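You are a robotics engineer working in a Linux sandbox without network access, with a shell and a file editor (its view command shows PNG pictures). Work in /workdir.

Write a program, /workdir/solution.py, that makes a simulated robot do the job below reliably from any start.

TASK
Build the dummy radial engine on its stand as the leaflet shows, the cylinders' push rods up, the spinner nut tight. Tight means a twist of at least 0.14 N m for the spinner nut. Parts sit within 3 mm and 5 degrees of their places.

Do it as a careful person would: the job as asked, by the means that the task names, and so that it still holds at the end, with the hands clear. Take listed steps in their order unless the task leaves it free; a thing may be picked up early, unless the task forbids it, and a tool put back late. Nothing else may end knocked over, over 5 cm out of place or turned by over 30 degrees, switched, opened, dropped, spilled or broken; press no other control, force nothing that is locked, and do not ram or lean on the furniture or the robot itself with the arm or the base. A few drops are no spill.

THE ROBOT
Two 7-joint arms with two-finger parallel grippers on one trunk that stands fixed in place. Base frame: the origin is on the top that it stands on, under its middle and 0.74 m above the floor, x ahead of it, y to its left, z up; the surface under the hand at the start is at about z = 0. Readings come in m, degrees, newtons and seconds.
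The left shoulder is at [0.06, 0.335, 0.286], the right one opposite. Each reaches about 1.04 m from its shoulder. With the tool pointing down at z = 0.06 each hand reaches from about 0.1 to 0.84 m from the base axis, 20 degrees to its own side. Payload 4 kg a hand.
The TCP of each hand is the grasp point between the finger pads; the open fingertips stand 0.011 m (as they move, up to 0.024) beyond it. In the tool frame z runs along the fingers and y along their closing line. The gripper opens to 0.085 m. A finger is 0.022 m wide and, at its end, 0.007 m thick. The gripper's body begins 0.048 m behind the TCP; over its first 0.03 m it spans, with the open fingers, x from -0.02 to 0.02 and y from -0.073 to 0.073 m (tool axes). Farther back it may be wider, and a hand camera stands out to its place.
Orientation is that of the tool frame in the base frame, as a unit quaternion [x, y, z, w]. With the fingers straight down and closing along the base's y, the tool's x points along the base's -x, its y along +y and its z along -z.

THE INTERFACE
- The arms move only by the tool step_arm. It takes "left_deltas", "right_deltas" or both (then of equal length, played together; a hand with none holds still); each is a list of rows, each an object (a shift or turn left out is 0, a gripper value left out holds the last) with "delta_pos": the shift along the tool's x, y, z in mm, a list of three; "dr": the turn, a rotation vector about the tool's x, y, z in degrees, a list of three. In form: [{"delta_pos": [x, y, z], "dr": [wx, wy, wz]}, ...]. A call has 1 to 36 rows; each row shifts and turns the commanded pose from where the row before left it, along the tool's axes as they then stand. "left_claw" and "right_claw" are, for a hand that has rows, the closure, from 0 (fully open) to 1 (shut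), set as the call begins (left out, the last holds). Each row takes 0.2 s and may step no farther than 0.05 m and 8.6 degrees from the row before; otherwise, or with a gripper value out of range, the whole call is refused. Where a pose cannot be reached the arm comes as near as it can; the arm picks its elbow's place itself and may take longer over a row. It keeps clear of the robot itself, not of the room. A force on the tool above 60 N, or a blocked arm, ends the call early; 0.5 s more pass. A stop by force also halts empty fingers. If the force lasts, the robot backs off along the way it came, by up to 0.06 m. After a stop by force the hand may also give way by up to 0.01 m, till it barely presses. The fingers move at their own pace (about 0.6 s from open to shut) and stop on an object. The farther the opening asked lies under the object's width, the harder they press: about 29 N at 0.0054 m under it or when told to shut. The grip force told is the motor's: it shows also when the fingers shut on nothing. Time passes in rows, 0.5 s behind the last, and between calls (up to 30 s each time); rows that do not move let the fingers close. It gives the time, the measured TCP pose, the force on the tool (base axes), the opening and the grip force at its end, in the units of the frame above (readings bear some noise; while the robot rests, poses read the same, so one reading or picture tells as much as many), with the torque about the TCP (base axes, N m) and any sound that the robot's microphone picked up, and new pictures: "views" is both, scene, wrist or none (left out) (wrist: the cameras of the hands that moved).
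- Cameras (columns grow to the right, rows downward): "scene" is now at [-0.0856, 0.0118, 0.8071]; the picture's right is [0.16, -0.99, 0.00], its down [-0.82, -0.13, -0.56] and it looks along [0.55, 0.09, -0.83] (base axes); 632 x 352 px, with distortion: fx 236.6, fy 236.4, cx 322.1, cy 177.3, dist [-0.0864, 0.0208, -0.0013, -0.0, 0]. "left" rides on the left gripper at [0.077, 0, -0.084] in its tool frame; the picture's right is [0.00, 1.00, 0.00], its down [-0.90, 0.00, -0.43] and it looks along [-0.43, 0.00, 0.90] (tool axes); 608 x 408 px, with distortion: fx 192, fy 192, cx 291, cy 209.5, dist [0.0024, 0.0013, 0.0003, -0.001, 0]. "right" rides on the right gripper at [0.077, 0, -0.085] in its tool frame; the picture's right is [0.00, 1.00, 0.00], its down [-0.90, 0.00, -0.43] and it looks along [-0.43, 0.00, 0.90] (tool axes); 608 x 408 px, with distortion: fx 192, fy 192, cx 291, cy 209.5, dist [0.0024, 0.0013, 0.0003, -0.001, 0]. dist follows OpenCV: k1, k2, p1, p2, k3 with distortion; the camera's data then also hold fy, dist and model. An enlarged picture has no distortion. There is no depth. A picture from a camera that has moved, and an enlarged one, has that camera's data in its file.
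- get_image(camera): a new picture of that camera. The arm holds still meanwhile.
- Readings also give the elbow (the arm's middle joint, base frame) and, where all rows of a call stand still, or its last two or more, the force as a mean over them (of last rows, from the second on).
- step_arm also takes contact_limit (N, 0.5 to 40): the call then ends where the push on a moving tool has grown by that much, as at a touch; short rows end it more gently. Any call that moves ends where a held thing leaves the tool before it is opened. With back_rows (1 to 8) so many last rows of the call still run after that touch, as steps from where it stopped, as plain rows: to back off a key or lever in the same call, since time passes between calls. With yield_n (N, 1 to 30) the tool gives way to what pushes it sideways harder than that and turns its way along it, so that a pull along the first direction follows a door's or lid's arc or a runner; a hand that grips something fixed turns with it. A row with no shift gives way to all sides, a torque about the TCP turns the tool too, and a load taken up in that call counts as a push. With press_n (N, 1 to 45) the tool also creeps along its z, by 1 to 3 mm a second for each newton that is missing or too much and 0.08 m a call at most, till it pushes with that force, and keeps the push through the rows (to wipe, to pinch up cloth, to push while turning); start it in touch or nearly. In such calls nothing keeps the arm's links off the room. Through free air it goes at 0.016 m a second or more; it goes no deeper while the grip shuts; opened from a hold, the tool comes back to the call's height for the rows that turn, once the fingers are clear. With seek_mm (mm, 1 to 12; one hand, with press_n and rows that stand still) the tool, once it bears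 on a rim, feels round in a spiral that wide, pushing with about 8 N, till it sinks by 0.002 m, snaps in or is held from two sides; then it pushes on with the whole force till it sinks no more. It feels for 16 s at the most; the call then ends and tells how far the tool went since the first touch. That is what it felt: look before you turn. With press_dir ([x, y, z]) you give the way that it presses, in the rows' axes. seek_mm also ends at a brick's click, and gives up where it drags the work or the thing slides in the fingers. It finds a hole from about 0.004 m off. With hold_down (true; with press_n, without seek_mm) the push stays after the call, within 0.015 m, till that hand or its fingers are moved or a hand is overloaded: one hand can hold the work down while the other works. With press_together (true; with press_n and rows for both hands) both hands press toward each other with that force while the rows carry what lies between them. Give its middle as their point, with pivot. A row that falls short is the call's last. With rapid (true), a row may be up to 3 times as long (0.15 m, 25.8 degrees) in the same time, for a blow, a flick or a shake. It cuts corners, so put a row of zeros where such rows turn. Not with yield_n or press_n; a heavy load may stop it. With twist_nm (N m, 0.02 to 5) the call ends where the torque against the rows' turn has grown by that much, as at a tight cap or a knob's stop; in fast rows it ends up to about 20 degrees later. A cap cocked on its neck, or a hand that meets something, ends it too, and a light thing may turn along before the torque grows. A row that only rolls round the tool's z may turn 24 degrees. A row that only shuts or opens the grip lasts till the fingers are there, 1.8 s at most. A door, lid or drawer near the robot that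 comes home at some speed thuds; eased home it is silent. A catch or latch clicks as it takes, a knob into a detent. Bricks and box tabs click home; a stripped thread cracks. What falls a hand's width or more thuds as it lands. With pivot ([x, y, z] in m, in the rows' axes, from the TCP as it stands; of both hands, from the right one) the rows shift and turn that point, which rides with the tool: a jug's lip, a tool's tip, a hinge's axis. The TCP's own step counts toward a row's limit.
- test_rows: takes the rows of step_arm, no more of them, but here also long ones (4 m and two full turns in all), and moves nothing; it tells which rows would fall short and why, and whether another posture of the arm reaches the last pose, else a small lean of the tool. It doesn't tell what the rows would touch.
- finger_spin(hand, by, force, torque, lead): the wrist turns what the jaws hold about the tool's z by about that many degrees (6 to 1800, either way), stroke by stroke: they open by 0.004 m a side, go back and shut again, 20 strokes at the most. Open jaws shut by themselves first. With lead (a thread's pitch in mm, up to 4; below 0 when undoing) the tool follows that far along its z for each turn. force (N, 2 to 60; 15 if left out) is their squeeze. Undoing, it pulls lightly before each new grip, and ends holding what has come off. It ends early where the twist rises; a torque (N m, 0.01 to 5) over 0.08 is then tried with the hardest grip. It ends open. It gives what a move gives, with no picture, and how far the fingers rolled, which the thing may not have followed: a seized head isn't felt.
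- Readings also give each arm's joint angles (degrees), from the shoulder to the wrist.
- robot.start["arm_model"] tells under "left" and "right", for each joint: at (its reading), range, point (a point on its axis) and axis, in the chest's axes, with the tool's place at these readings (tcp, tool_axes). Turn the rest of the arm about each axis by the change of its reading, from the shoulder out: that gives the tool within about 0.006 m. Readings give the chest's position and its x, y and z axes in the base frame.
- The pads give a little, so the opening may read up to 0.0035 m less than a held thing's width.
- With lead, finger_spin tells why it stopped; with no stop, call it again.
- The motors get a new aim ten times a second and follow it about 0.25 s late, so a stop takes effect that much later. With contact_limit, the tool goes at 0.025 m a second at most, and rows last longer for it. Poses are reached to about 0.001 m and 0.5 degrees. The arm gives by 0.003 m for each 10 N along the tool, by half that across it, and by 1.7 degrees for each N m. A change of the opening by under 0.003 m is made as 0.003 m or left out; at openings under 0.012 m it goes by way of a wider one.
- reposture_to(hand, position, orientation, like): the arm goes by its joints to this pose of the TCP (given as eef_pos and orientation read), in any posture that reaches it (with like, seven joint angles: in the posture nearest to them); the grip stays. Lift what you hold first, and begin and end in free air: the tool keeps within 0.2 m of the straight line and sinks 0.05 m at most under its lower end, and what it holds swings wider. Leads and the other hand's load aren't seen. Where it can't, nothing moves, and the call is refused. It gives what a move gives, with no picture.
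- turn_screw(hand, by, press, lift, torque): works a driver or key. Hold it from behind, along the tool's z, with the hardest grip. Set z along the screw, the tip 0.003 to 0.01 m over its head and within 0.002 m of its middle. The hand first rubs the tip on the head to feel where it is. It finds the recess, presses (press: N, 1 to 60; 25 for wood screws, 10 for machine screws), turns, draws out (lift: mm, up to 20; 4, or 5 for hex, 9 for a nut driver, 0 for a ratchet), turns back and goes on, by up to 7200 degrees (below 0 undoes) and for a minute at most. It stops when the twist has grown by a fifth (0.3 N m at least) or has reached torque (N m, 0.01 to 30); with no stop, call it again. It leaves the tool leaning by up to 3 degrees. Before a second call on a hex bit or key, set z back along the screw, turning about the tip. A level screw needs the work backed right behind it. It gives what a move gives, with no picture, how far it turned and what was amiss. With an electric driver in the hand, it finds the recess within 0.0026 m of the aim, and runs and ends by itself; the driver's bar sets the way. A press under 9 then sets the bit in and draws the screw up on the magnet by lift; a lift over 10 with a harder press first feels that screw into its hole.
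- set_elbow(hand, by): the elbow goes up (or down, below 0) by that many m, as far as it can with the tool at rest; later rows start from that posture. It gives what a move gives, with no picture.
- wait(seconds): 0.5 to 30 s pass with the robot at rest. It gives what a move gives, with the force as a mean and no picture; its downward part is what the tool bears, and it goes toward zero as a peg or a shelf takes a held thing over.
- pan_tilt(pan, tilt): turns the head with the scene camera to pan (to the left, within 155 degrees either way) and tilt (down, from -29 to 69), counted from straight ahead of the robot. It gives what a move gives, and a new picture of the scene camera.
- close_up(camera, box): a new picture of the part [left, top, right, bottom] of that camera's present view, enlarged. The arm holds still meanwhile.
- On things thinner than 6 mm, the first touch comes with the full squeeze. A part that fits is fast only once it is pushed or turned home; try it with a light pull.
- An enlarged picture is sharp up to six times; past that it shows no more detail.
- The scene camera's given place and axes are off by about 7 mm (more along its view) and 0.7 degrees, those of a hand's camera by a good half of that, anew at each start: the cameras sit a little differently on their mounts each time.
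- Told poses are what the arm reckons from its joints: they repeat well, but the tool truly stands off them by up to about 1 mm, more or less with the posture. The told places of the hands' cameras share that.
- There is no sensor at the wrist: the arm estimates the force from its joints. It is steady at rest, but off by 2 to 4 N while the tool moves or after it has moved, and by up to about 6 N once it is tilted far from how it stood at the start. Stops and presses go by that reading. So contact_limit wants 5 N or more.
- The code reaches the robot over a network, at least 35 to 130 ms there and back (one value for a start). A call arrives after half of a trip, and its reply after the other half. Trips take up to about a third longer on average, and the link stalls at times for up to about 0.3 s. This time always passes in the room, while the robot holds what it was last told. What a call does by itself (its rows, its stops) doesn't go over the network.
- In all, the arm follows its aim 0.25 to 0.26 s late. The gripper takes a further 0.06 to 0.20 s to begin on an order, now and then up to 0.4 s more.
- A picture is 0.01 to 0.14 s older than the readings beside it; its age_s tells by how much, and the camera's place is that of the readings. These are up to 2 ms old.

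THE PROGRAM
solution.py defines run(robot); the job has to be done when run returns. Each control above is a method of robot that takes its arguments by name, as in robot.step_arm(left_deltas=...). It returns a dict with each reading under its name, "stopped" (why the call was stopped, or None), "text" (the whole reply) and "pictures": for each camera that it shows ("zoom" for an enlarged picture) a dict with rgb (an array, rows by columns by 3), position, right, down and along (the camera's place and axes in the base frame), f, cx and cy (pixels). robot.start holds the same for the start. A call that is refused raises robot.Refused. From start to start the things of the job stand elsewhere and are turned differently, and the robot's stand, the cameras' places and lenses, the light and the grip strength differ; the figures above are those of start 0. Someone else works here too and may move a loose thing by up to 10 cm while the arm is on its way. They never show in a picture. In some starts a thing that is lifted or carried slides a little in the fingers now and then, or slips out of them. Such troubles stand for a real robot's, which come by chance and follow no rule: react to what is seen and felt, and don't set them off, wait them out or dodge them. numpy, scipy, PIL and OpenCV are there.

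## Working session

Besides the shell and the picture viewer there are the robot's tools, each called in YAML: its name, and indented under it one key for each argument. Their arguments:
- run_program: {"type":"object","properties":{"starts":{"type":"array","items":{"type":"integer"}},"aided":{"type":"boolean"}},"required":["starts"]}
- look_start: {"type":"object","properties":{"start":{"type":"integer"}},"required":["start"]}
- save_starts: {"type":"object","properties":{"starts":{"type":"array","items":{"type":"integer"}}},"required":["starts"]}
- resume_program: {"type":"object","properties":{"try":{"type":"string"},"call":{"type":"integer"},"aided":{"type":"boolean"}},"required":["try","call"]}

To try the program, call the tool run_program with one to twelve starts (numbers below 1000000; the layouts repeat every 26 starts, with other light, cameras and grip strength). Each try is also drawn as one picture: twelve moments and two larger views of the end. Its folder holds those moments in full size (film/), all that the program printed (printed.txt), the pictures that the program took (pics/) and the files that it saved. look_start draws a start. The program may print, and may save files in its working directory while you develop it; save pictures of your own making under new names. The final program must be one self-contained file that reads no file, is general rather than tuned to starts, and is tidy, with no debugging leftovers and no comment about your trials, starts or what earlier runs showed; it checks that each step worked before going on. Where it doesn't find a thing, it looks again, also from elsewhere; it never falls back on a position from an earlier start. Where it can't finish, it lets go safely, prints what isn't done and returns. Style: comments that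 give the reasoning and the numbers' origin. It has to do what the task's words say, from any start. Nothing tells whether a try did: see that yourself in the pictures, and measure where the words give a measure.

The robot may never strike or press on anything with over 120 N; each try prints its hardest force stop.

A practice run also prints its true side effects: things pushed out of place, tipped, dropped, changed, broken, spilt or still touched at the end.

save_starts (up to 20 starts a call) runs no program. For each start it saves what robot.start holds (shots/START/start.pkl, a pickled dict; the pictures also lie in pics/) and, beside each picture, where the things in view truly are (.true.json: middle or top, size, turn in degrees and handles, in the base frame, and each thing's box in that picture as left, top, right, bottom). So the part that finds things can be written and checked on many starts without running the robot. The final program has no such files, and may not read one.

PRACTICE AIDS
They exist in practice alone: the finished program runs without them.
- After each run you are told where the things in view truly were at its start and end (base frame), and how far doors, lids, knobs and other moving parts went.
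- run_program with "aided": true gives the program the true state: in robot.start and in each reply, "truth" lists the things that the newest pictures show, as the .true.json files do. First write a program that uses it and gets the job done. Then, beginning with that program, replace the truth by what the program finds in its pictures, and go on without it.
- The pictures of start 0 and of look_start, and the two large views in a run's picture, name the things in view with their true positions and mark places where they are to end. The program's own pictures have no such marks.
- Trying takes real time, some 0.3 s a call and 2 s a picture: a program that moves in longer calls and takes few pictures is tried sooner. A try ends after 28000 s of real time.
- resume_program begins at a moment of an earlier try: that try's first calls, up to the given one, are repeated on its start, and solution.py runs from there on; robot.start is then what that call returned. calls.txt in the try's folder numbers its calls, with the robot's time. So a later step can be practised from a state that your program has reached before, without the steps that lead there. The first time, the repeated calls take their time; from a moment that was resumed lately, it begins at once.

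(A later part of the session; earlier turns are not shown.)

View /workdir/tmp/m.png

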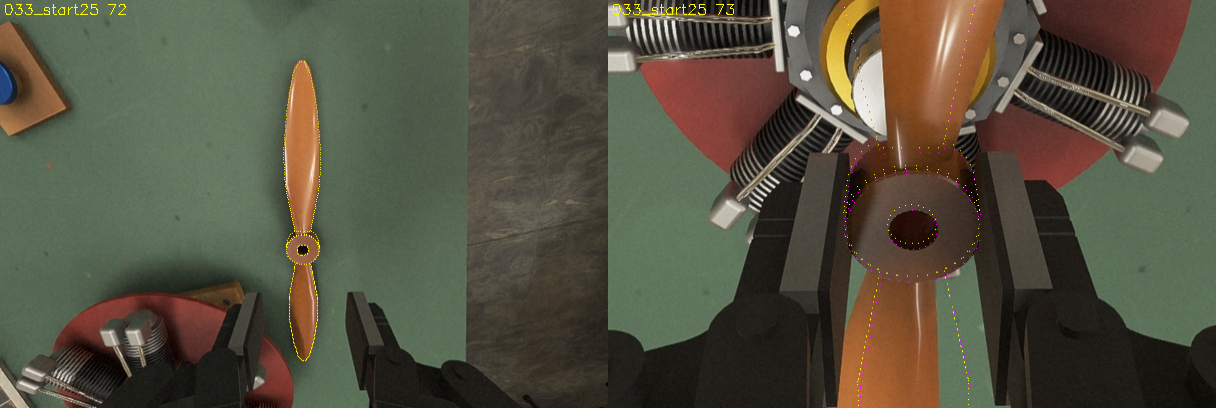

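```bash
cd /workdir && wc -l src/*.py && cat build.sh && cat src/a_head.py src/b_shapes.py
```

```text
   108 src/a_head.py
   249 src/b_shapes.py
   233 src/c_view.py
   353 src/d_arm.py
   109 src/e_cell.py
   270 src/f_survey.py
   254 src/g_plan.py
   403 src/h_job.py
  1979 total
#!/bin/bash
# usage: build.sh            -> dev build (logs)
#        build.sh hook.py    -> dev build + hook
#        build.sh final      -> final
cat src/*.py dev_common.py > sol.py
if [ "$1" = final ]; then cat src/*.py | grep -v '# DEV$' > solution.py; else cat src/*.py dev_common.py $1 > solution.py; fi
"""Build the dummy radial engine on its stand.

The leaflet's order: seven cylinders into the crankcase's slots (push rods up), then the cover,
the ignition ring, the drive hub, the propeller, the washer and the spinner nut.

The head camera finds the stand, the table, the leaflet and the wall behind it. A hand camera is
calibrated on the stand, and every part is found, measured in the fingers and checked in its place
by fitting a model of its edges to close-ups. Long moves are planned in joint space, since the
robot keeps clear of itself but not of the room.

Lengths are in m and poses are 4 x 4 matrices in the base frame, unless a comment says otherwise.
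"""
from contextlib import suppress
from functools import cache, cached_property, partial
from itertools import chain, islice, product

import cv2
import numpy as np
from numpy.linalg import inv, norm
from scipy.optimize import least_squares
from scipy.spatial import ConvexHull, KDTree
from scipy.spatial.transform import Rotation

MM = 1e-3
DEG = np.pi / 180
UP = np.array([0.0, 0.0, 1.0])


class Setback(Exception):
    """A step did not work; it may be tried again."""


class Refusal(Setback):
    """The robot would not make a move; nothing has moved."""


class Slip(Setback):
    """A part has left the fingers."""

    def __init__(self, kind, place):
        super().__init__(f'the {kind.name} slipped out')
        self.kind, self.place = kind, place


class Unfinished(Exception):
    """The job cannot go on."""


# ---------------------------------------------------------------- poses

def frame(position=(0, 0, 0), rotation=np.eye(3)):
    pose = np.eye(4)
    pose[:3, :3], pose[:3, 3] = rotation, position
    return pose


def shift(x=0.0, y=0.0, z=0.0):
    return frame((x, y, z))


def about(axis, degrees):
    return frame(rotation=Rotation.from_euler(axis, degrees, degrees=True).as_matrix())


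def nudge(step):
    """The pose of a shift (first three numbers) and a rotation vector (last three)."""
    return frame(step[:3], Rotation.from_rotvec(step[3:]).as_matrix())


def step_of(pose):
    """The inverse of nudge."""
    return np.r_[pose[:3, 3], Rotation.from_matrix(pose[:3, :3]).as_rotvec()]


def between(start, end, stride, degrees):
    """Even steps along the straight way from one pose to another, the last being the end."""
    step = step_of(inv(start) @ end)
    count = int(max(norm(step[:3]) / stride, norm(step[3:]) / (degrees * DEG))) + 1
    return [start @ nudge(step * (k + 1) / count) for k in range(count)]


def apply(pose, points):
    return np.asarray(points) @ pose[:3, :3].T + pose[:3, 3]


def heading(vector):
    return np.degrees(np.arctan2(vector[1], vector[0]))


def heading_change(a, b):
    """The angle between two poses' turns, in degrees."""
    return norm(step_of(inv(a) @ b)[3:]) / DEG


def angle_between(a, b):
    return np.degrees(np.arctan2(norm(np.cross(a, b)), a @ b))


def off_segment(points, a, b):
    """Distance of points from the segment a-b; all three broadcast."""
    along = b - a
    share = ((points - a) * along).sum(-1) / np.maximum((along * along).sum(-1), 1e-12)
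    return norm(points - a - np.clip(share, 0, 1)[..., None] * along, axis=-1)


FINGERS_DOWN = about('x', 180)      # the tool's z down, its x (the camera's side) along x
ON_ITS_SIDE = about('y', 90)        # lays a z axis along x


# ---------------------------------------------------------------- models of the things
# All sizes are in mm and were measured by triangulation from close-ups of the kit.

def box(xs, ys, zs):
    return np.array([[x, y, z] for x in xs for y in ys for z in zs]) * MM


def lathe(*profile, sides=40):
    """Corners of a body of revolution about z, from (radius, height) pairs."""
    a = np.arange(sides) * 2 * np.pi / sides
    return np.vstack([np.column_stack([r * np.cos(a), r * np.sin(a), np.full(sides, z)])
                      for r, z in profile]) * MM


def rounded_box(xs, ys, zs, radius):
    ball = lathe(*[(radius * np.cos(a), radius * np.sin(a)) for a in np.linspace(-90, 90, 9) * DEG],
                 sides=16)
    core = box(*[(low + radius, high - radius) for low, high in (xs, ys, zs)])
    return (core[:, None] + ball).reshape(-1, 3)


class Shape:
    """Convex solids and the edges that a camera can see on them.

    rims are further circles about z as (radius, height, +1 or -1 for the side they face): the
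    mouths of holes and seams, which convex solids cannot have. A polished shape mirrors what is around it.
    """

    def __init__(self, solids, rims=(), spacing=1.5 * MM, polished=False):
        self.hulls, self.rims, self.spacing = [ConvexHull(corners) for corners in solids], rims, spacing
        self.polished = polished
        self.solids = [hull.points[hull.vertices] for hull in self.hulls]
        # The sides of each solid's bounding box count as faces too: that keeps gap() tight at sharp edges.
        sides = np.vstack([np.eye(3), -np.eye(3)])
        boxes = [np.column_stack([sides, -(solid @ sides.T).max(0)]) for solid in self.solids]
        self.planes = [np.unique(np.vstack([hull.equations, bounds]).round(6), axis=0)
                       for hull, bounds in zip(self.hulls, boxes)]
        corners = np.vstack(self.solids)
        self.middle, self.top = (corners.min(0) + corners.max(0)) / 2, corners[:, 2].max()
        self.radius = norm(corners - self.middle, axis=1).max()

    @cached_property
    def edges(self):
        """Points along all edges, their tangents and the normals of the two faces that meet there."""
        rows = [self._edges_of(k, hull) for k, hull in enumerate(self.hulls)]
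        for radius, height, side in self.rims:
            rim = lathe((radius, height), sides=max(24, int(2 * np.pi * radius * MM / self.spacing)))
            tangent = np.cross(UP, rim) / (radius * MM)
            rows.append(np.hstack([rim, tangent, np.tile(side * UP, (len(rim), 1)), 0 * rim]))
        return np.split(np.vstack(rows), 4, axis=1)

    @cached_property
    def cloud(self):
        """Points all over the shape, about 3 mm apart."""
        points = self.edges[0]
        return points[np.unique((points / (3 * MM)).round(), axis=0, return_index=True)[1]]

    def _edges_of(self, index, hull):
        rows, normals = [], hull.equations[:, :3]
        for i, (triangle, neighbours) in enumerate(zip(hull.simplices, hull.neighbors)):
            for corner, j in enumerate(neighbours):
                if i < j and normals[i] @ normals[j] < 0.9999:
                    a, b = hull.points[np.delete(triangle, corner)]
                    count = max(1, round(norm(b - a) / self.spacing))
                    rest = np.r_[(b - a) / norm(b - a), normals[i], normals[j]]
                    rows += [np.r_[a + (b - a) * (k + 0.5) / count, rest] for k in range(count)]
        rows = np.array(rows)
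        for k, planes in enumerate(self.planes):
            if k != index:
                rows = rows[(rows[:, :3] @ planes[:, :3].T + planes[:, 3]).max(1) > 0.02 * MM]
        return rows

    def hides(self, eye, points):
        """Which points this shape hides from the eye (both in the shape's frame)."""
        rays = points - eye
        end = 1 - 0.3 * MM / norm(rays, axis=1)
        hidden = np.zeros(len(points), bool)
        for planes in self.planes:
            rate = rays @ planes[:, :3].T + 1e-12
            at = -(planes[:, :3] @ eye + planes[:, 3] + 0.03 * MM) / rate
            enter, leave = np.where(rate < 0, at, 0).max(1), np.where(rate > 0, at, 1).min(1)
            hidden |= enter < np.minimum(leave, end)
        return hidden

    def edges_seen(self, eye):
        """Points and tangents of the outline and of the creases (over 30 degrees) in sight."""
        points, tangents, face_a, face_b = self.edges
        front_a, front_b = (((eye - points) * face).sum(1) > 0 for face in (face_a, face_b))
        crease = (face_a * face_b).sum(1) < 0.85
        index = np.flatnonzero((front_a != front_b) | (front_a & crease))
        index = index[~self.hides(eye, points[index])]
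        return points[index], tangents[index]

    def gap(self, points):
        """A lower bound of the points' distance from the shape; negative inside it."""
        return np.min([(points @ planes[:, :3].T + planes[:, 3]).max(-1) for planes in self.planes], axis=0)


def fingertip(opening):
    """How far the fingertips stand beyond the TCP; they swing on links 57.5 mm long."""
    return np.sqrt((57.5 * MM) ** 2 - (opening / 2 - 5.7 * MM) ** 2) - 33 * MM


def hand_shape(opening, camera=True):
    """Both fingers, the gripper's body and its camera, in the tool frame."""
    half, tip = opening / 2 / MM, fingertip(opening) / MM
    finger = np.vstack([box((-x, x), (half, y), (z,)) for x, y, z in
                        ((11, half + 8, tip), (11, half + 13, tip - 4), (20, half + 32, tip - 45),
                         (20, 69, -75), (20, 69, -95))])
    solids = [finger, finger * [1, -1, 1], box((-22, 22), (-45, 45), (-48, -200))]
    return Shape(solids + [box((-45, 100), (-55, 55), (-75, -200))] * camera)


def stand_shape():
    """Origin on the shaft's axis at the red plate's top, x through the middle of a slot.

    The crankcase is a heptagonal wall from 30 to 35 mm out and 24.5 mm high. Its slots are
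    14.7 mm wide, chamfered at the mouth, and end 6 mm over the plate.
    """
    mitre = np.tan(np.pi / 7)
    solids = [lathe((92, -4), (92, 0), sides=96), lathe((4, 0), (4, 91.8), (3, 96), sides=24)]
    for k in range(7):
        for side in (1, -1):
            post = [[r, side * t, z] for r in (30, 35.1) for t, z in
                    ((7.35, 0), (7.35, 23.15), (8.7, 24.5), (r * mitre, 24.5), (r * mitre, 0))]
            solids.append(apply(about('z', k * 360 / 7), np.array(post) * MM))
        solids.append(apply(about('z', k * 360 / 7), box((30, 35.1), (-7.35, 7.35), (0, 6))))
    return Shape(solids, spacing=2.5 * MM)


def cylinder_shape():
    """Origin in the neck between the two flanges, x toward the head, the push rods on top."""
    rod = apply(ON_ITS_SIDE, lathe((1, 0), sides=12))
    solids = [box((-5.55, -3.15), (-9.9, 9.9), (-9.7, 9.7)),
              box((3.2, 5.75), (-12.85, 12.85), (-12.7, 12.7)),
              apply(ON_ITS_SIDE, lathe((7, -3.15), (7, 3.2), sides=24)),
              apply(ON_ITS_SIDE, lathe((12.6, 5.75), (12.6, 46.5), sides=24))]
    for side in (1, -1):
        solids.append(rounded_box((44.75, 57.65), (2.8, 11.15), (5.4, 18.1), 2.5) * [1, side, 1])
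        ends = np.array([[8.7, side * 4.2, 14.2], [44.75, side * 6.6, 15.3]]) * MM
        solids.append(np.vstack([rod + end for end in ends]))
    return Shape(solids)


def disc(radius, height, chamfer):
    return lathe((radius - chamfer, 0), (radius, chamfer), (radius, height - chamfer),
                 (radius - chamfer, height))


def bored_disc(radius, height, polished=False):
    return Shape([disc(radius, height, 0.4)], [(4.2, height, 1), (4.2, 0, -1)], polished=polished)


def ring_shape():
    """Put together from wedges, so that the table shows through it."""
    profile = (16.5, 0), (21, 0), (23, 2), (23, 8), (21, 10), (16.5, 10), (15.4, 8.9), (15.4, 1.1)
    corners = lathe(*profile, sides=24).reshape(len(profile), 24, 3)
    return Shape([corners[:, [k - 1, k]].reshape(-1, 3) for k in range(24)])


def cover_shape():
    return Shape([lathe((34.5, 0), (34.5, 4), sides=64), lathe((28.4, 4), (24, 14)),
                  lathe((15, 14), (15, 28.8), (13.8, 30))], [(4.2, 30, 1), (4.2, 0, -1)])


def propeller_shape():
    """The hub, and the blades along x as flat outlines at half its height."""
    outline = ((12, 5.5), (45, 11.5), (65, 12), (90, 9), (108, 5), (114, 1))
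    blade = np.array([[r, side * half, z] for r, half in outline
                      for side in (1, -1) for z in (5.9, 6.1)]) * MM
    return Shape([disc(12, 12, 0.4), blade, blade * [-1, 1, 1]], [(4.2, 12, 1), (4.2, 0, -1)])


def nut_shape():
    """A fluted collar 15 mm high under a dome."""
    profile = ((13, 0), (13, 15), (12.4, 19.5), (10.4, 25), (7.6, 29), (4, 31.8), (1, 33))
    return Shape([lathe(*profile, sides=32)], [(4.2, 0, -1), (13.1, 15, 1), (13.1, 15, -1)], polished=True)


class Kind:
    """One kind of part.

    rests: the turns in which it can lie, the usual ones first; usual: how many those are.
    grips: ways to hold it for fitting, best first, as (a point on the tool's axis, the fingers'
        closing line, their span), all in the part's frame; spare_grips: ways only to move it.
    floor: how low the fingertips may reach beside it while it is upright.
    seat: its height over the plate on the finished engine.
    """

    def __init__(self, name, shape, colour, floor, seat, rests, grips, spare_grips=(), usual=1):
        self.name, self.shape, self.colour, self.usual = name, shape, colour, usual
        self.floor, self.seat, self.grips, self.spare_grips = floor * MM, seat * MM, grips, list(spare_grips)
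        self.rests = [frame(rest[:3, 3]) @ self.lying(rest) for rest in rests]
        # Spheres that enclose it; a long part takes a row of small ones.
        self.balls = ([(shape.middle, shape.radius)] if shape.radius < 0.05 else
                      [(shape.middle + [x, 0, 0], 0.022) for x in np.linspace(-0.1, 0.1, 7)])

    def lying(self, turn, place=(0, 0)):
        """The pose in which it is turned so and touches the table, with its middle over a place."""
        pose = frame(rotation=turn[:3, :3])
        lowest = apply(pose, np.vstack(self.shape.solids))[:, 2].min()
        return frame(np.r_[place[:2] - apply(pose, self.shape.middle)[:2], -lowest]) @ pose


def grip(point, line, span):
    return np.array(point) * MM, np.array(line), span * MM


def all_round(height, span):
    return [grip((0, 0, height), about('z', turn)[:3, 1], span) for turn in range(0, 360, 15)]


def aslant(shape):
    """Grips between the two outermost corners along lines in the y-z plane."""
    corners = np.vstack(shape.solids)
    lines = [about('x', turn)[:3, 1] for turn in range(0, 360, 20) if turn % 180]
    return [((corners[(corners @ line).argmax()] + corners[(corners @ line).argmin()]) / 2, line, np.ptp(corners @ line))
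            for line in lines]


UPRIGHT, PEG_HEIGHT = np.eye(4), 14 * MM
CYLINDER = Kind('cylinder', cylinder_shape(), 'grey', -8, 13.6,
                [UPRIGHT, about('x', 90), about('x', -90), about('x', 180) @ about('y', 6), about('y', -90)],
                [grip((x, 0, 0), (0, 1, 0), 25.5) for x in (24, 31, 17)],
                [grip((x, 0, 0), (0, -1, 0), 25.5) for x in (24, 31, 17, 10, 40)]
                + [grip((x, 0, 0), (0, 1, 0), 25.5) for x in (10, 40)]
                + [grip((26, 0, 5), (way, 0, 0), 63.2) for way in (1, -1)])
COVER = Kind('cover', cover_shape(), 'grey', 17, 24.5, [UPRIGHT, about('x', 180)], all_round(30, 30))
RING = Kind('ignition ring', ring_shape(), 'gold', 2, 38.5, [UPRIGHT], all_round(16, 46))
HUB = Kind('drive hub', bored_disc(13, 12, polished=True), 'grey', 2, 54.5, [UPRIGHT, ON_ITS_SIDE], all_round(15, 26))
PROPELLER = Kind('propeller', propeller_shape(), 'wood', 2, 66.5, [UPRIGHT], all_round(16, 24)[::12])
WASHER = Kind('washer', bored_disc(12, 4), 'blue', -3.5, 78.5, [shift(z=PEG_HEIGHT), UPRIGHT],
              all_round(11, 24), usual=2)
NUT = Kind('spinner nut', nut_shape(), 'grey', 3, 82.5, [ON_ITS_SIDE, about('y', 99), UPRIGHT], all_round(14, 26),
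           aslant(nut_shape()), usual=3)
STEPS = [CYLINDER] * 7 + [COVER, RING, HUB, PROPELLER, WASHER, NUT]

STAND = stand_shape()
PLATE_HEIGHT, PLATE_RADIUS = 43 * MM, 92 * MM
WALL_TOP, SHAFT_TOP = 24.5 * MM, 96 * MM

PLATE = Shape(STAND.solids[:1])
FOOT = Shape([box((-66, 66), (-66, 66), (-43, -31))])       # the board under the plate
PEG = Shape([lathe((36, 0), (36, 5)), lathe((9, 5), (9, 14), (4, 22))])        # the washer's holder

# The leaflet is an A3 board that leans back on a prop; its origin is the middle of its lower edge and it faces +y.
LEAFLET = Shape([np.array([[x, y, z] for x in (-210, 210) for y, z in section]) * MM for section in
                 (((0, 0), (-151, 267), (-5, 0)), ((0, 0), (-103, 182), (-193, 0)))], spacing=10 * MM)
```

```bash
cd /workdir && cat src/g_plan.py
```

```text
# ---------------------------------------------------------------- choosing how to hold a part

class Grasp:
    """The tool's pose on a part, with the closing line level and the fingers leaning about it.

    For righting, the part is turned a quarter about the closing line before it is set down; the
    fingers then lean the other way. rest is the turn in which it is set down.
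    """

    def __init__(self, thing, grip, lean, righting):
        point, line, self.span = grip
        kind, pose, line = thing.kind, thing.pose, thing.pose[:3, :3] @ line
        facing = about('z', heading(line) - 90)
        local = inv(pose) @ frame(apply(pose, point)) @ facing @ FINGERS_DOWN @ about('y', lean)
        rolls = [facing @ about('y', roll) @ inv(facing) @ pose for roll in ([90, -90] if righting else [0, 9, -9])]
        if righting:
            rest = max(rolls, key=lambda turned: turned[2, 2] - (turned @ local)[2, 2] / 2)
        else:                   # a nut on its side is laid on its dome; else it would tip there and roll
            rest = min(rolls, key=lambda turned: turned[2, 2]) if kind is NUT and -0.1 < pose[2, 2] < 0.1 else pose
        self.rights = rest[2, 2] > 0.95
        self.rest = kind.lying(about('z', heading(rest[:3, 0])) if self.rights else rest)
        depth, self.leans = np.inf, []
        for end in [pose] if thing.upright else [pose, self.rest]:
            # The fingertips' corners, 11 mm aside, stay 1.8 mm over the table, or less for the thin washer.
            tool, floor = end @ local, min(1.8 * MM, kind.shape.top / 6)
            if end[2, 2] > 0.95:
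                floor = max(floor, end[2, 3] + kind.floor)
            depth = min(depth, (tool[2, 3] - 11 * MM * abs(tool[2, 0]) - floor) / max(-tool[2, 2], 0.1))
            self.leans.append(np.degrees(np.arctan2(tool[2, 0], -tool[2, 2])))
        self.tool = local @ shift(z=depth - fingertip(self.span))
        covered = not thing.upright or point[2] - depth / np.cos(lean * DEG) < kind.shape.top - 2.5 * MM
        stable = any(rest[2, :3] @ other[2, :3] > 0.97 for other in kind.rests)
        useful = not righting or stable and rest[2, 2] > pose[2, 2] + 0.7
        self.possible = covered and useful and abs(line[2]) < 0.17 and np.abs(self.leans).max() < 62


@cache
def hand_at(opening):
    return hand_shape(opening)


def clearance(tool, opening, points):
    """The least distance between the hand and some points, up to 20 mm."""
    local = apply(inv(tool), points)
    local = local[(np.abs(local - [0.027, 0, -0.088]) < [0.093, 0.1, 0.132]).all(1)]      # near the hand's bounds
    return hand_at(opening).gap(local).min(initial=0.02) if len(local) else 0.02


def stays_clear(way, opening, points):
    return all(clearance(pose, opening, points) > 0 for a, b in zip(way, way[1:]) for pose in between(a, b, 0.015, 15))


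CARRY_HEIGHT = 0.19         # a part's height when it arrives over the engine: clear of the shaft
NUT_START = 150             # degrees that the nut is turned under a light push, so that its thread catches


class Plan:
    """Which arm takes which thing, how, and whether only to fetch it to a better place.

    grasp: None if the thing is dragged under the shut fingertips; opening: that of the fingers
    before they close; way: the tool's poses for picking it up or dragging it; goal: the part's
    pose at the end and the tool's way there and back.
    """

    def __init__(self, cost, arm, thing, grasp, opening, fetch, points):
        self.cost, self.arm, self.thing, self.grasp, self.opening = cost, arm, thing, grasp, opening
        self.fetch, self.points = fetch, points
        self.way = self.goal = None


class Planner:
    """The arm nearer to the stand builds. Parts that it cannot take as it needs them are first
    fetched, by either arm, to a free spot."""

    def __init__(self, bench):
        self.bench, self.room, self.arms = bench, bench.room, bench.cell.arms
        self.builder = min(self.arms, key=lambda arm: self.room.from_stand(arm.chain.points[1]))
        self.failed = []            # plans that have failed since the last part was fitted

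    # ---- where to

    def seats(self, kind):
        """The poses that the next part of a kind may take."""
        stand = self.room.stand
        if kind is CYLINDER:
            slots = [stand @ about('z', k * 360 / 7) @ shift(32.5 * MM, 0, kind.seat) for k in range(7)]
            return [slot for slot in slots if all(norm(slot - part.pose) > 0.1 for part in self.bench.fitted)]
        # The leaflet shows the propeller square to the stand's middle line.
        turns = (90, 270) if kind is PROPELLER else range(0, 360, 30)
        return [stand @ about('z', turn) @ shift(z=kind.seat) for turn in turns]

    def way_to_seat(self, plan):
        kind, grasp = plan.thing.kind, plan.grasp
        picked = plan.thing.pose @ grasp.tool
        for seat in sorted(self.seats(kind), key=lambda seat: heading_change(picked, seat @ grasp.tool)):
            home = seat @ grasp.tool
            end = home @ about('z', NUT_START + 20) if kind is NUT else home
            way = [shift(z=CARRY_HEIGHT - seat[2, 3]) @ home, home, end, end @ shift(z=-0.07)]
            if (clearance(shift(z=4 * MM) @ home, grasp.span + 8 * MM, plan.points) > 0
                    and len(self.builder.postures_for(way))):
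                return seat, way
        return None

    def free_spots(self, thing, points):
        """Bare places in the builder's easy reach; best are those near a thing, with room all round."""
        room = self.room
        spots = np.mgrid[-0.3:0.8:0.03, -0.9:0.9:0.03, 0:1].reshape(3, -1).T
        reach, to_stand = norm((spots - self.builder.chain.points[1])[:, :2], axis=1), room.from_stand(spots)
        spots = spots[(reach > 0.29) & (reach < 0.69) & (to_stand > 0.18) & (to_stand < 0.52)
                      & (room.inside_table(spots) > 0.06) & (room.gap(spots + 0.1 * UP) > 0.11)]
        awkward = np.abs(norm((spots - self.builder.chain.points[1])[:, :2], axis=1) - 0.475)
        taken = np.vstack([points, *(outline for _, outline in self.bench.strangers)])
        spare = KDTree(taken[:, :2]).query(spots[:, :2])[0] - min(thing.kind.shape.radius, 0.05)
        cost = (norm(spots - thing.middle, axis=1) - 5 * np.minimum(spare, 0.05) + 4 * np.maximum(awkward, 0.145)
                - 2 * np.minimum(room.inside_table(spots), 0.2) - 4 * np.minimum(room.gap(spots + 0.1 * UP), 0.17))
        good = (spare > 0.025) & (norm(spots - thing.middle, axis=1) > 0.04 * thing.upright)
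        return spots[good][np.argsort(cost[good])]

    def is_handy(self, thing, points):
        """Whether the builder could take a part with upright fingers or, if it is not upright, a hand could right it."""
        if not thing.upright:
            return self.best(self.options(thing, points, only_righting=True)) is not None
        tools = (thing.pose @ Grasp(thing, grip, 0, False).tool for grip in thing.kind.grips[::3])
        return any(len(self.builder.postures_for([shift(z=0.08) @ tool, tool])) for tool in tools)

    def way_to_spot(self, plan):
        kind, grasp, points = plan.thing.kind, plan.grasp, plan.points
        spots, looks_ahead = self.free_spots(plan.thing, points), 0
        for some in spots[:6], spots[6::8]:
            for place, turn in product(some, (0, 45, -45, 90, -90, 135, -135, 180)):
                pose = kind.lying(about('z', turn) @ grasp.rest, place)
                tool, centres = pose @ grasp.tool, [(apply(pose, centre), radius) for centre, radius in kind.balls]
                way = [shift(z=0.1) @ tool, tool, tool @ shift(z=-0.07)]
                if (all(norm(points - centre, axis=1).min() > radius + 0.015 and self.room.inside_table(centre) > 0.03
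                        for centre, radius in centres)
                        and clearance(tool, grasp.span + 12 * MM, points) > 8 * MM and len(plan.arm.postures_for(way))):
                    if self.is_handy(Thing(kind, pose, 2), points):
                        return pose, way
                    if (looks_ahead := looks_ahead + 1) > 24 and not grasp.rights:
                        return None
        return None

    # ---- where from

    def way_to_pick(self, plan):
        """In along the fingers from as near as the air is free, and out straight up.

        From under the plate's rim the part is first drawn outward, just clear of the table.
        """
        thing, grasp = plan.thing, plan.grasp
        tool, half = thing.pose @ grasp.tool, grasp.span / 2 / MM + 13
        low = np.vstack([apply(thing.pose, thing.kind.shape.cloud),
                         apply(tool, box((-11, 11), (-half, half), (fingertip(grasp.span) / MM,)))])
        innermost = low[self.room.from_stand(low).argmin()]
        outward, radius = (innermost - self.room.stand[:3, 3]) * [1, 1, 0], self.room.from_stand(innermost)
        under = PLATE_RADIUS + 8 * MM - radius
        out = [tool]
        if under > 0 and innermost[2] < PLATE_HEIGHT:
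            out += [shift(z=3 * MM) @ tool, frame(3 * MM * UP + 1.3 * under * outward / radius) @ tool]
        for height in 0.08, 0.14:
            way = [tool @ shift(z=-height), *out, shift(z=height) @ out[-1]]
            if (len(plan.arm.postures_for(way)) and stays_clear(way[:2], plan.opening, plan.points)
                    and stays_clear(way[1:], grasp.span, plan.points)):
                return way
        return None

    def reluctance(self, arm, tool):
        """The cost of calling the second arm, of moving the hand, and of trying again what has failed."""
        failures = sum(plan.arm is arm and norm((plan.way[1] - tool)[:3, 3]) < 0.03
                       and heading_change(plan.way[1], tool) < 40 for plan in self.failed)
        there = any(arm.is_near(tool @ shift(z=-height)) for height in (0.08, 0.14))
        moving = 12 + 25 * (arm is not self.builder) + heading_change(arm.pose, tool) / 30
        return 25 * failures + moving * (not there)

    def options(self, thing, points, only_righting=False):
        """Plans, still without their ways, for all grasps that keep the hand off the neighbours."""
        kind, near = thing.kind, points[norm(points - thing.middle, axis=1) < 0.3]
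        rightings = [False] if thing.upright else [True] if only_righting else [True, False]
        for (rank, grip), lean, righting in product(enumerate(kind.grips + kind.spare_grips),
                                                    (0, 15, -15, 30, -30, 45, -45, 60), rightings):
            grasp = Grasp(thing, grip, lean, righting)
            if not grasp.possible:
                continue
            tool = thing.pose @ grasp.tool
            room, play = max((min(clearance(tool, grasp.span + play, near), 6 * MM) + play / 4, play)
                             for play in (16 * MM, 8 * MM))
            if room < play / 4 + 1 * MM:
                continue
            # Costs are in degrees of lean. Upright fingers are best and a low camera is worst;
            # then come room for the fingers, the kind's first grip, and a part that is plainly seen.
            cost = max(max(lean, -1.5 * lean) for lean in grasp.leans) + 6 * (10 - room / MM)
            cost += (norm(grip[0] - kind.grips[0][0]) + abs(grip[2] - kind.grips[0][2])) / MM / 2
            cost += 30 * max(0.0, 1.8 - thing.merit) + 120 * (not thing.upright and not righting)
            direct = kind is self.bench.due and thing.upright and rank < len(kind.grips) and not (kind is NUT and lean)
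            for arm in self.arms:
                extra = self.reluctance(arm, tool)
                for fetch in (True, False) if direct and arm is self.builder else (True,):
                    yield Plan(cost + extra + 60 * fetch, arm, thing, grasp, grasp.span + play, fetch, points)

    def best(self, plans):
        """The cheapest of some plans that the arms can carry out; None if there is none."""
        for plan in sorted(plans, key=lambda plan: plan.cost):
            plan.way = self.way_to_pick(plan)
            plan.goal = plan.way and (self.way_to_spot(plan) if plan.fetch else self.way_to_seat(plan))
            if plan.goal:
                return plan
        return None

    def drag(self, thing):
        """A plan to draw a flat part into the open, where the fingers have room to take it.

        This is the only way for a propeller whose hub is hemmed in: its twisted blades roll over in a grip.
        """
        kind, points = thing.kind, self.bench.obstacles(but=thing)
        if kind not in (PROPELLER, HUB) or not thing.upright:
            return None
        others, body = KDTree(points), apply(thing.pose, kind.shape.cloud)
        outward = heading(thing.middle - self.room.stand[:3, 3])
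        for distance, aside in product((0.04, 0.055, 0.07, 0.09, 0.12), (0, 25, -25, 50, -50, 75, -75, 110, -110, 180)):
            step = distance * about('z', outward + aside)[:3, 0]
            moved = Thing(kind, frame(step) @ thing.pose, 2)
            swept = others.query(body + np.linspace(0, step, 12)[:, None])[0].min(1)
            if (self.room.from_stand(moved.middle) < 0.16 or self.room.inside_table(moved.middle) < 0.04
                    or swept.min() < min(swept[0], 6 * MM) or not any(map(self.way_to_pick, self.options(moved, points)))):
                continue
            top = frame(apply(thing.pose, [0, 0, kind.shape.top + fingertip(0)]))
            touches = [(arm, top @ about('z', outward + turn) @ shift(x=off) @ FINGERS_DOWN, off)
                       for arm, off, turn in product(self.arms, (0, 4 * MM, 8 * MM), (0, 30, -30, 60, -60, 90, -90, 180))]
            for arm, touch, _ in sorted(touches, key=lambda item: self.reluctance(*item[:2]) + item[2] / MM):
                way = [shift(z=0.08) @ touch, touch, frame(step) @ touch, frame(step + 0.08 * UP) @ touch]
                if (clearance(touch, 0, points) > 2 * MM and stays_clear(way, 0, points)
                        and len(arm.postures_for(way))):
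                    plan = Plan(0, arm, thing, None, 0, True, points)
                    plan.way, plan.goal = way, (moved.pose, way)
                    return plan
        return None

    def plan(self, things):
        return (self.best(plan for thing in things for plan in self.options(thing, self.bench.obstacles(but=thing)))
                or next(filter(None, map(self.drag, things)), None))

    def clear_rim(self):
        """A plan for a part that hugs the plate, where the growing engine would shut it in."""
        if self.bench.due is not CYLINDER or len(self.failed) > 5:
            return None
        return self.plan([thing for thing in self.bench.things if thing.sure and self.room.from_stand(thing.middle) < 0.135])

    def make_room(self):
        """A plan to take a neighbour away from a due part that no hand can get at."""
        due = [apply(thing.pose, thing.kind.shape.middle) for thing in self.bench.loose(self.bench.due)]
        others = [thing for thing in self.bench.things if thing.sure and thing.kind is not self.bench.due]
        return self.plan([thing for thing in others if due
                          and thing.kind.shape.gap(apply(inv(thing.pose), due)).min() < 0.06])
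```

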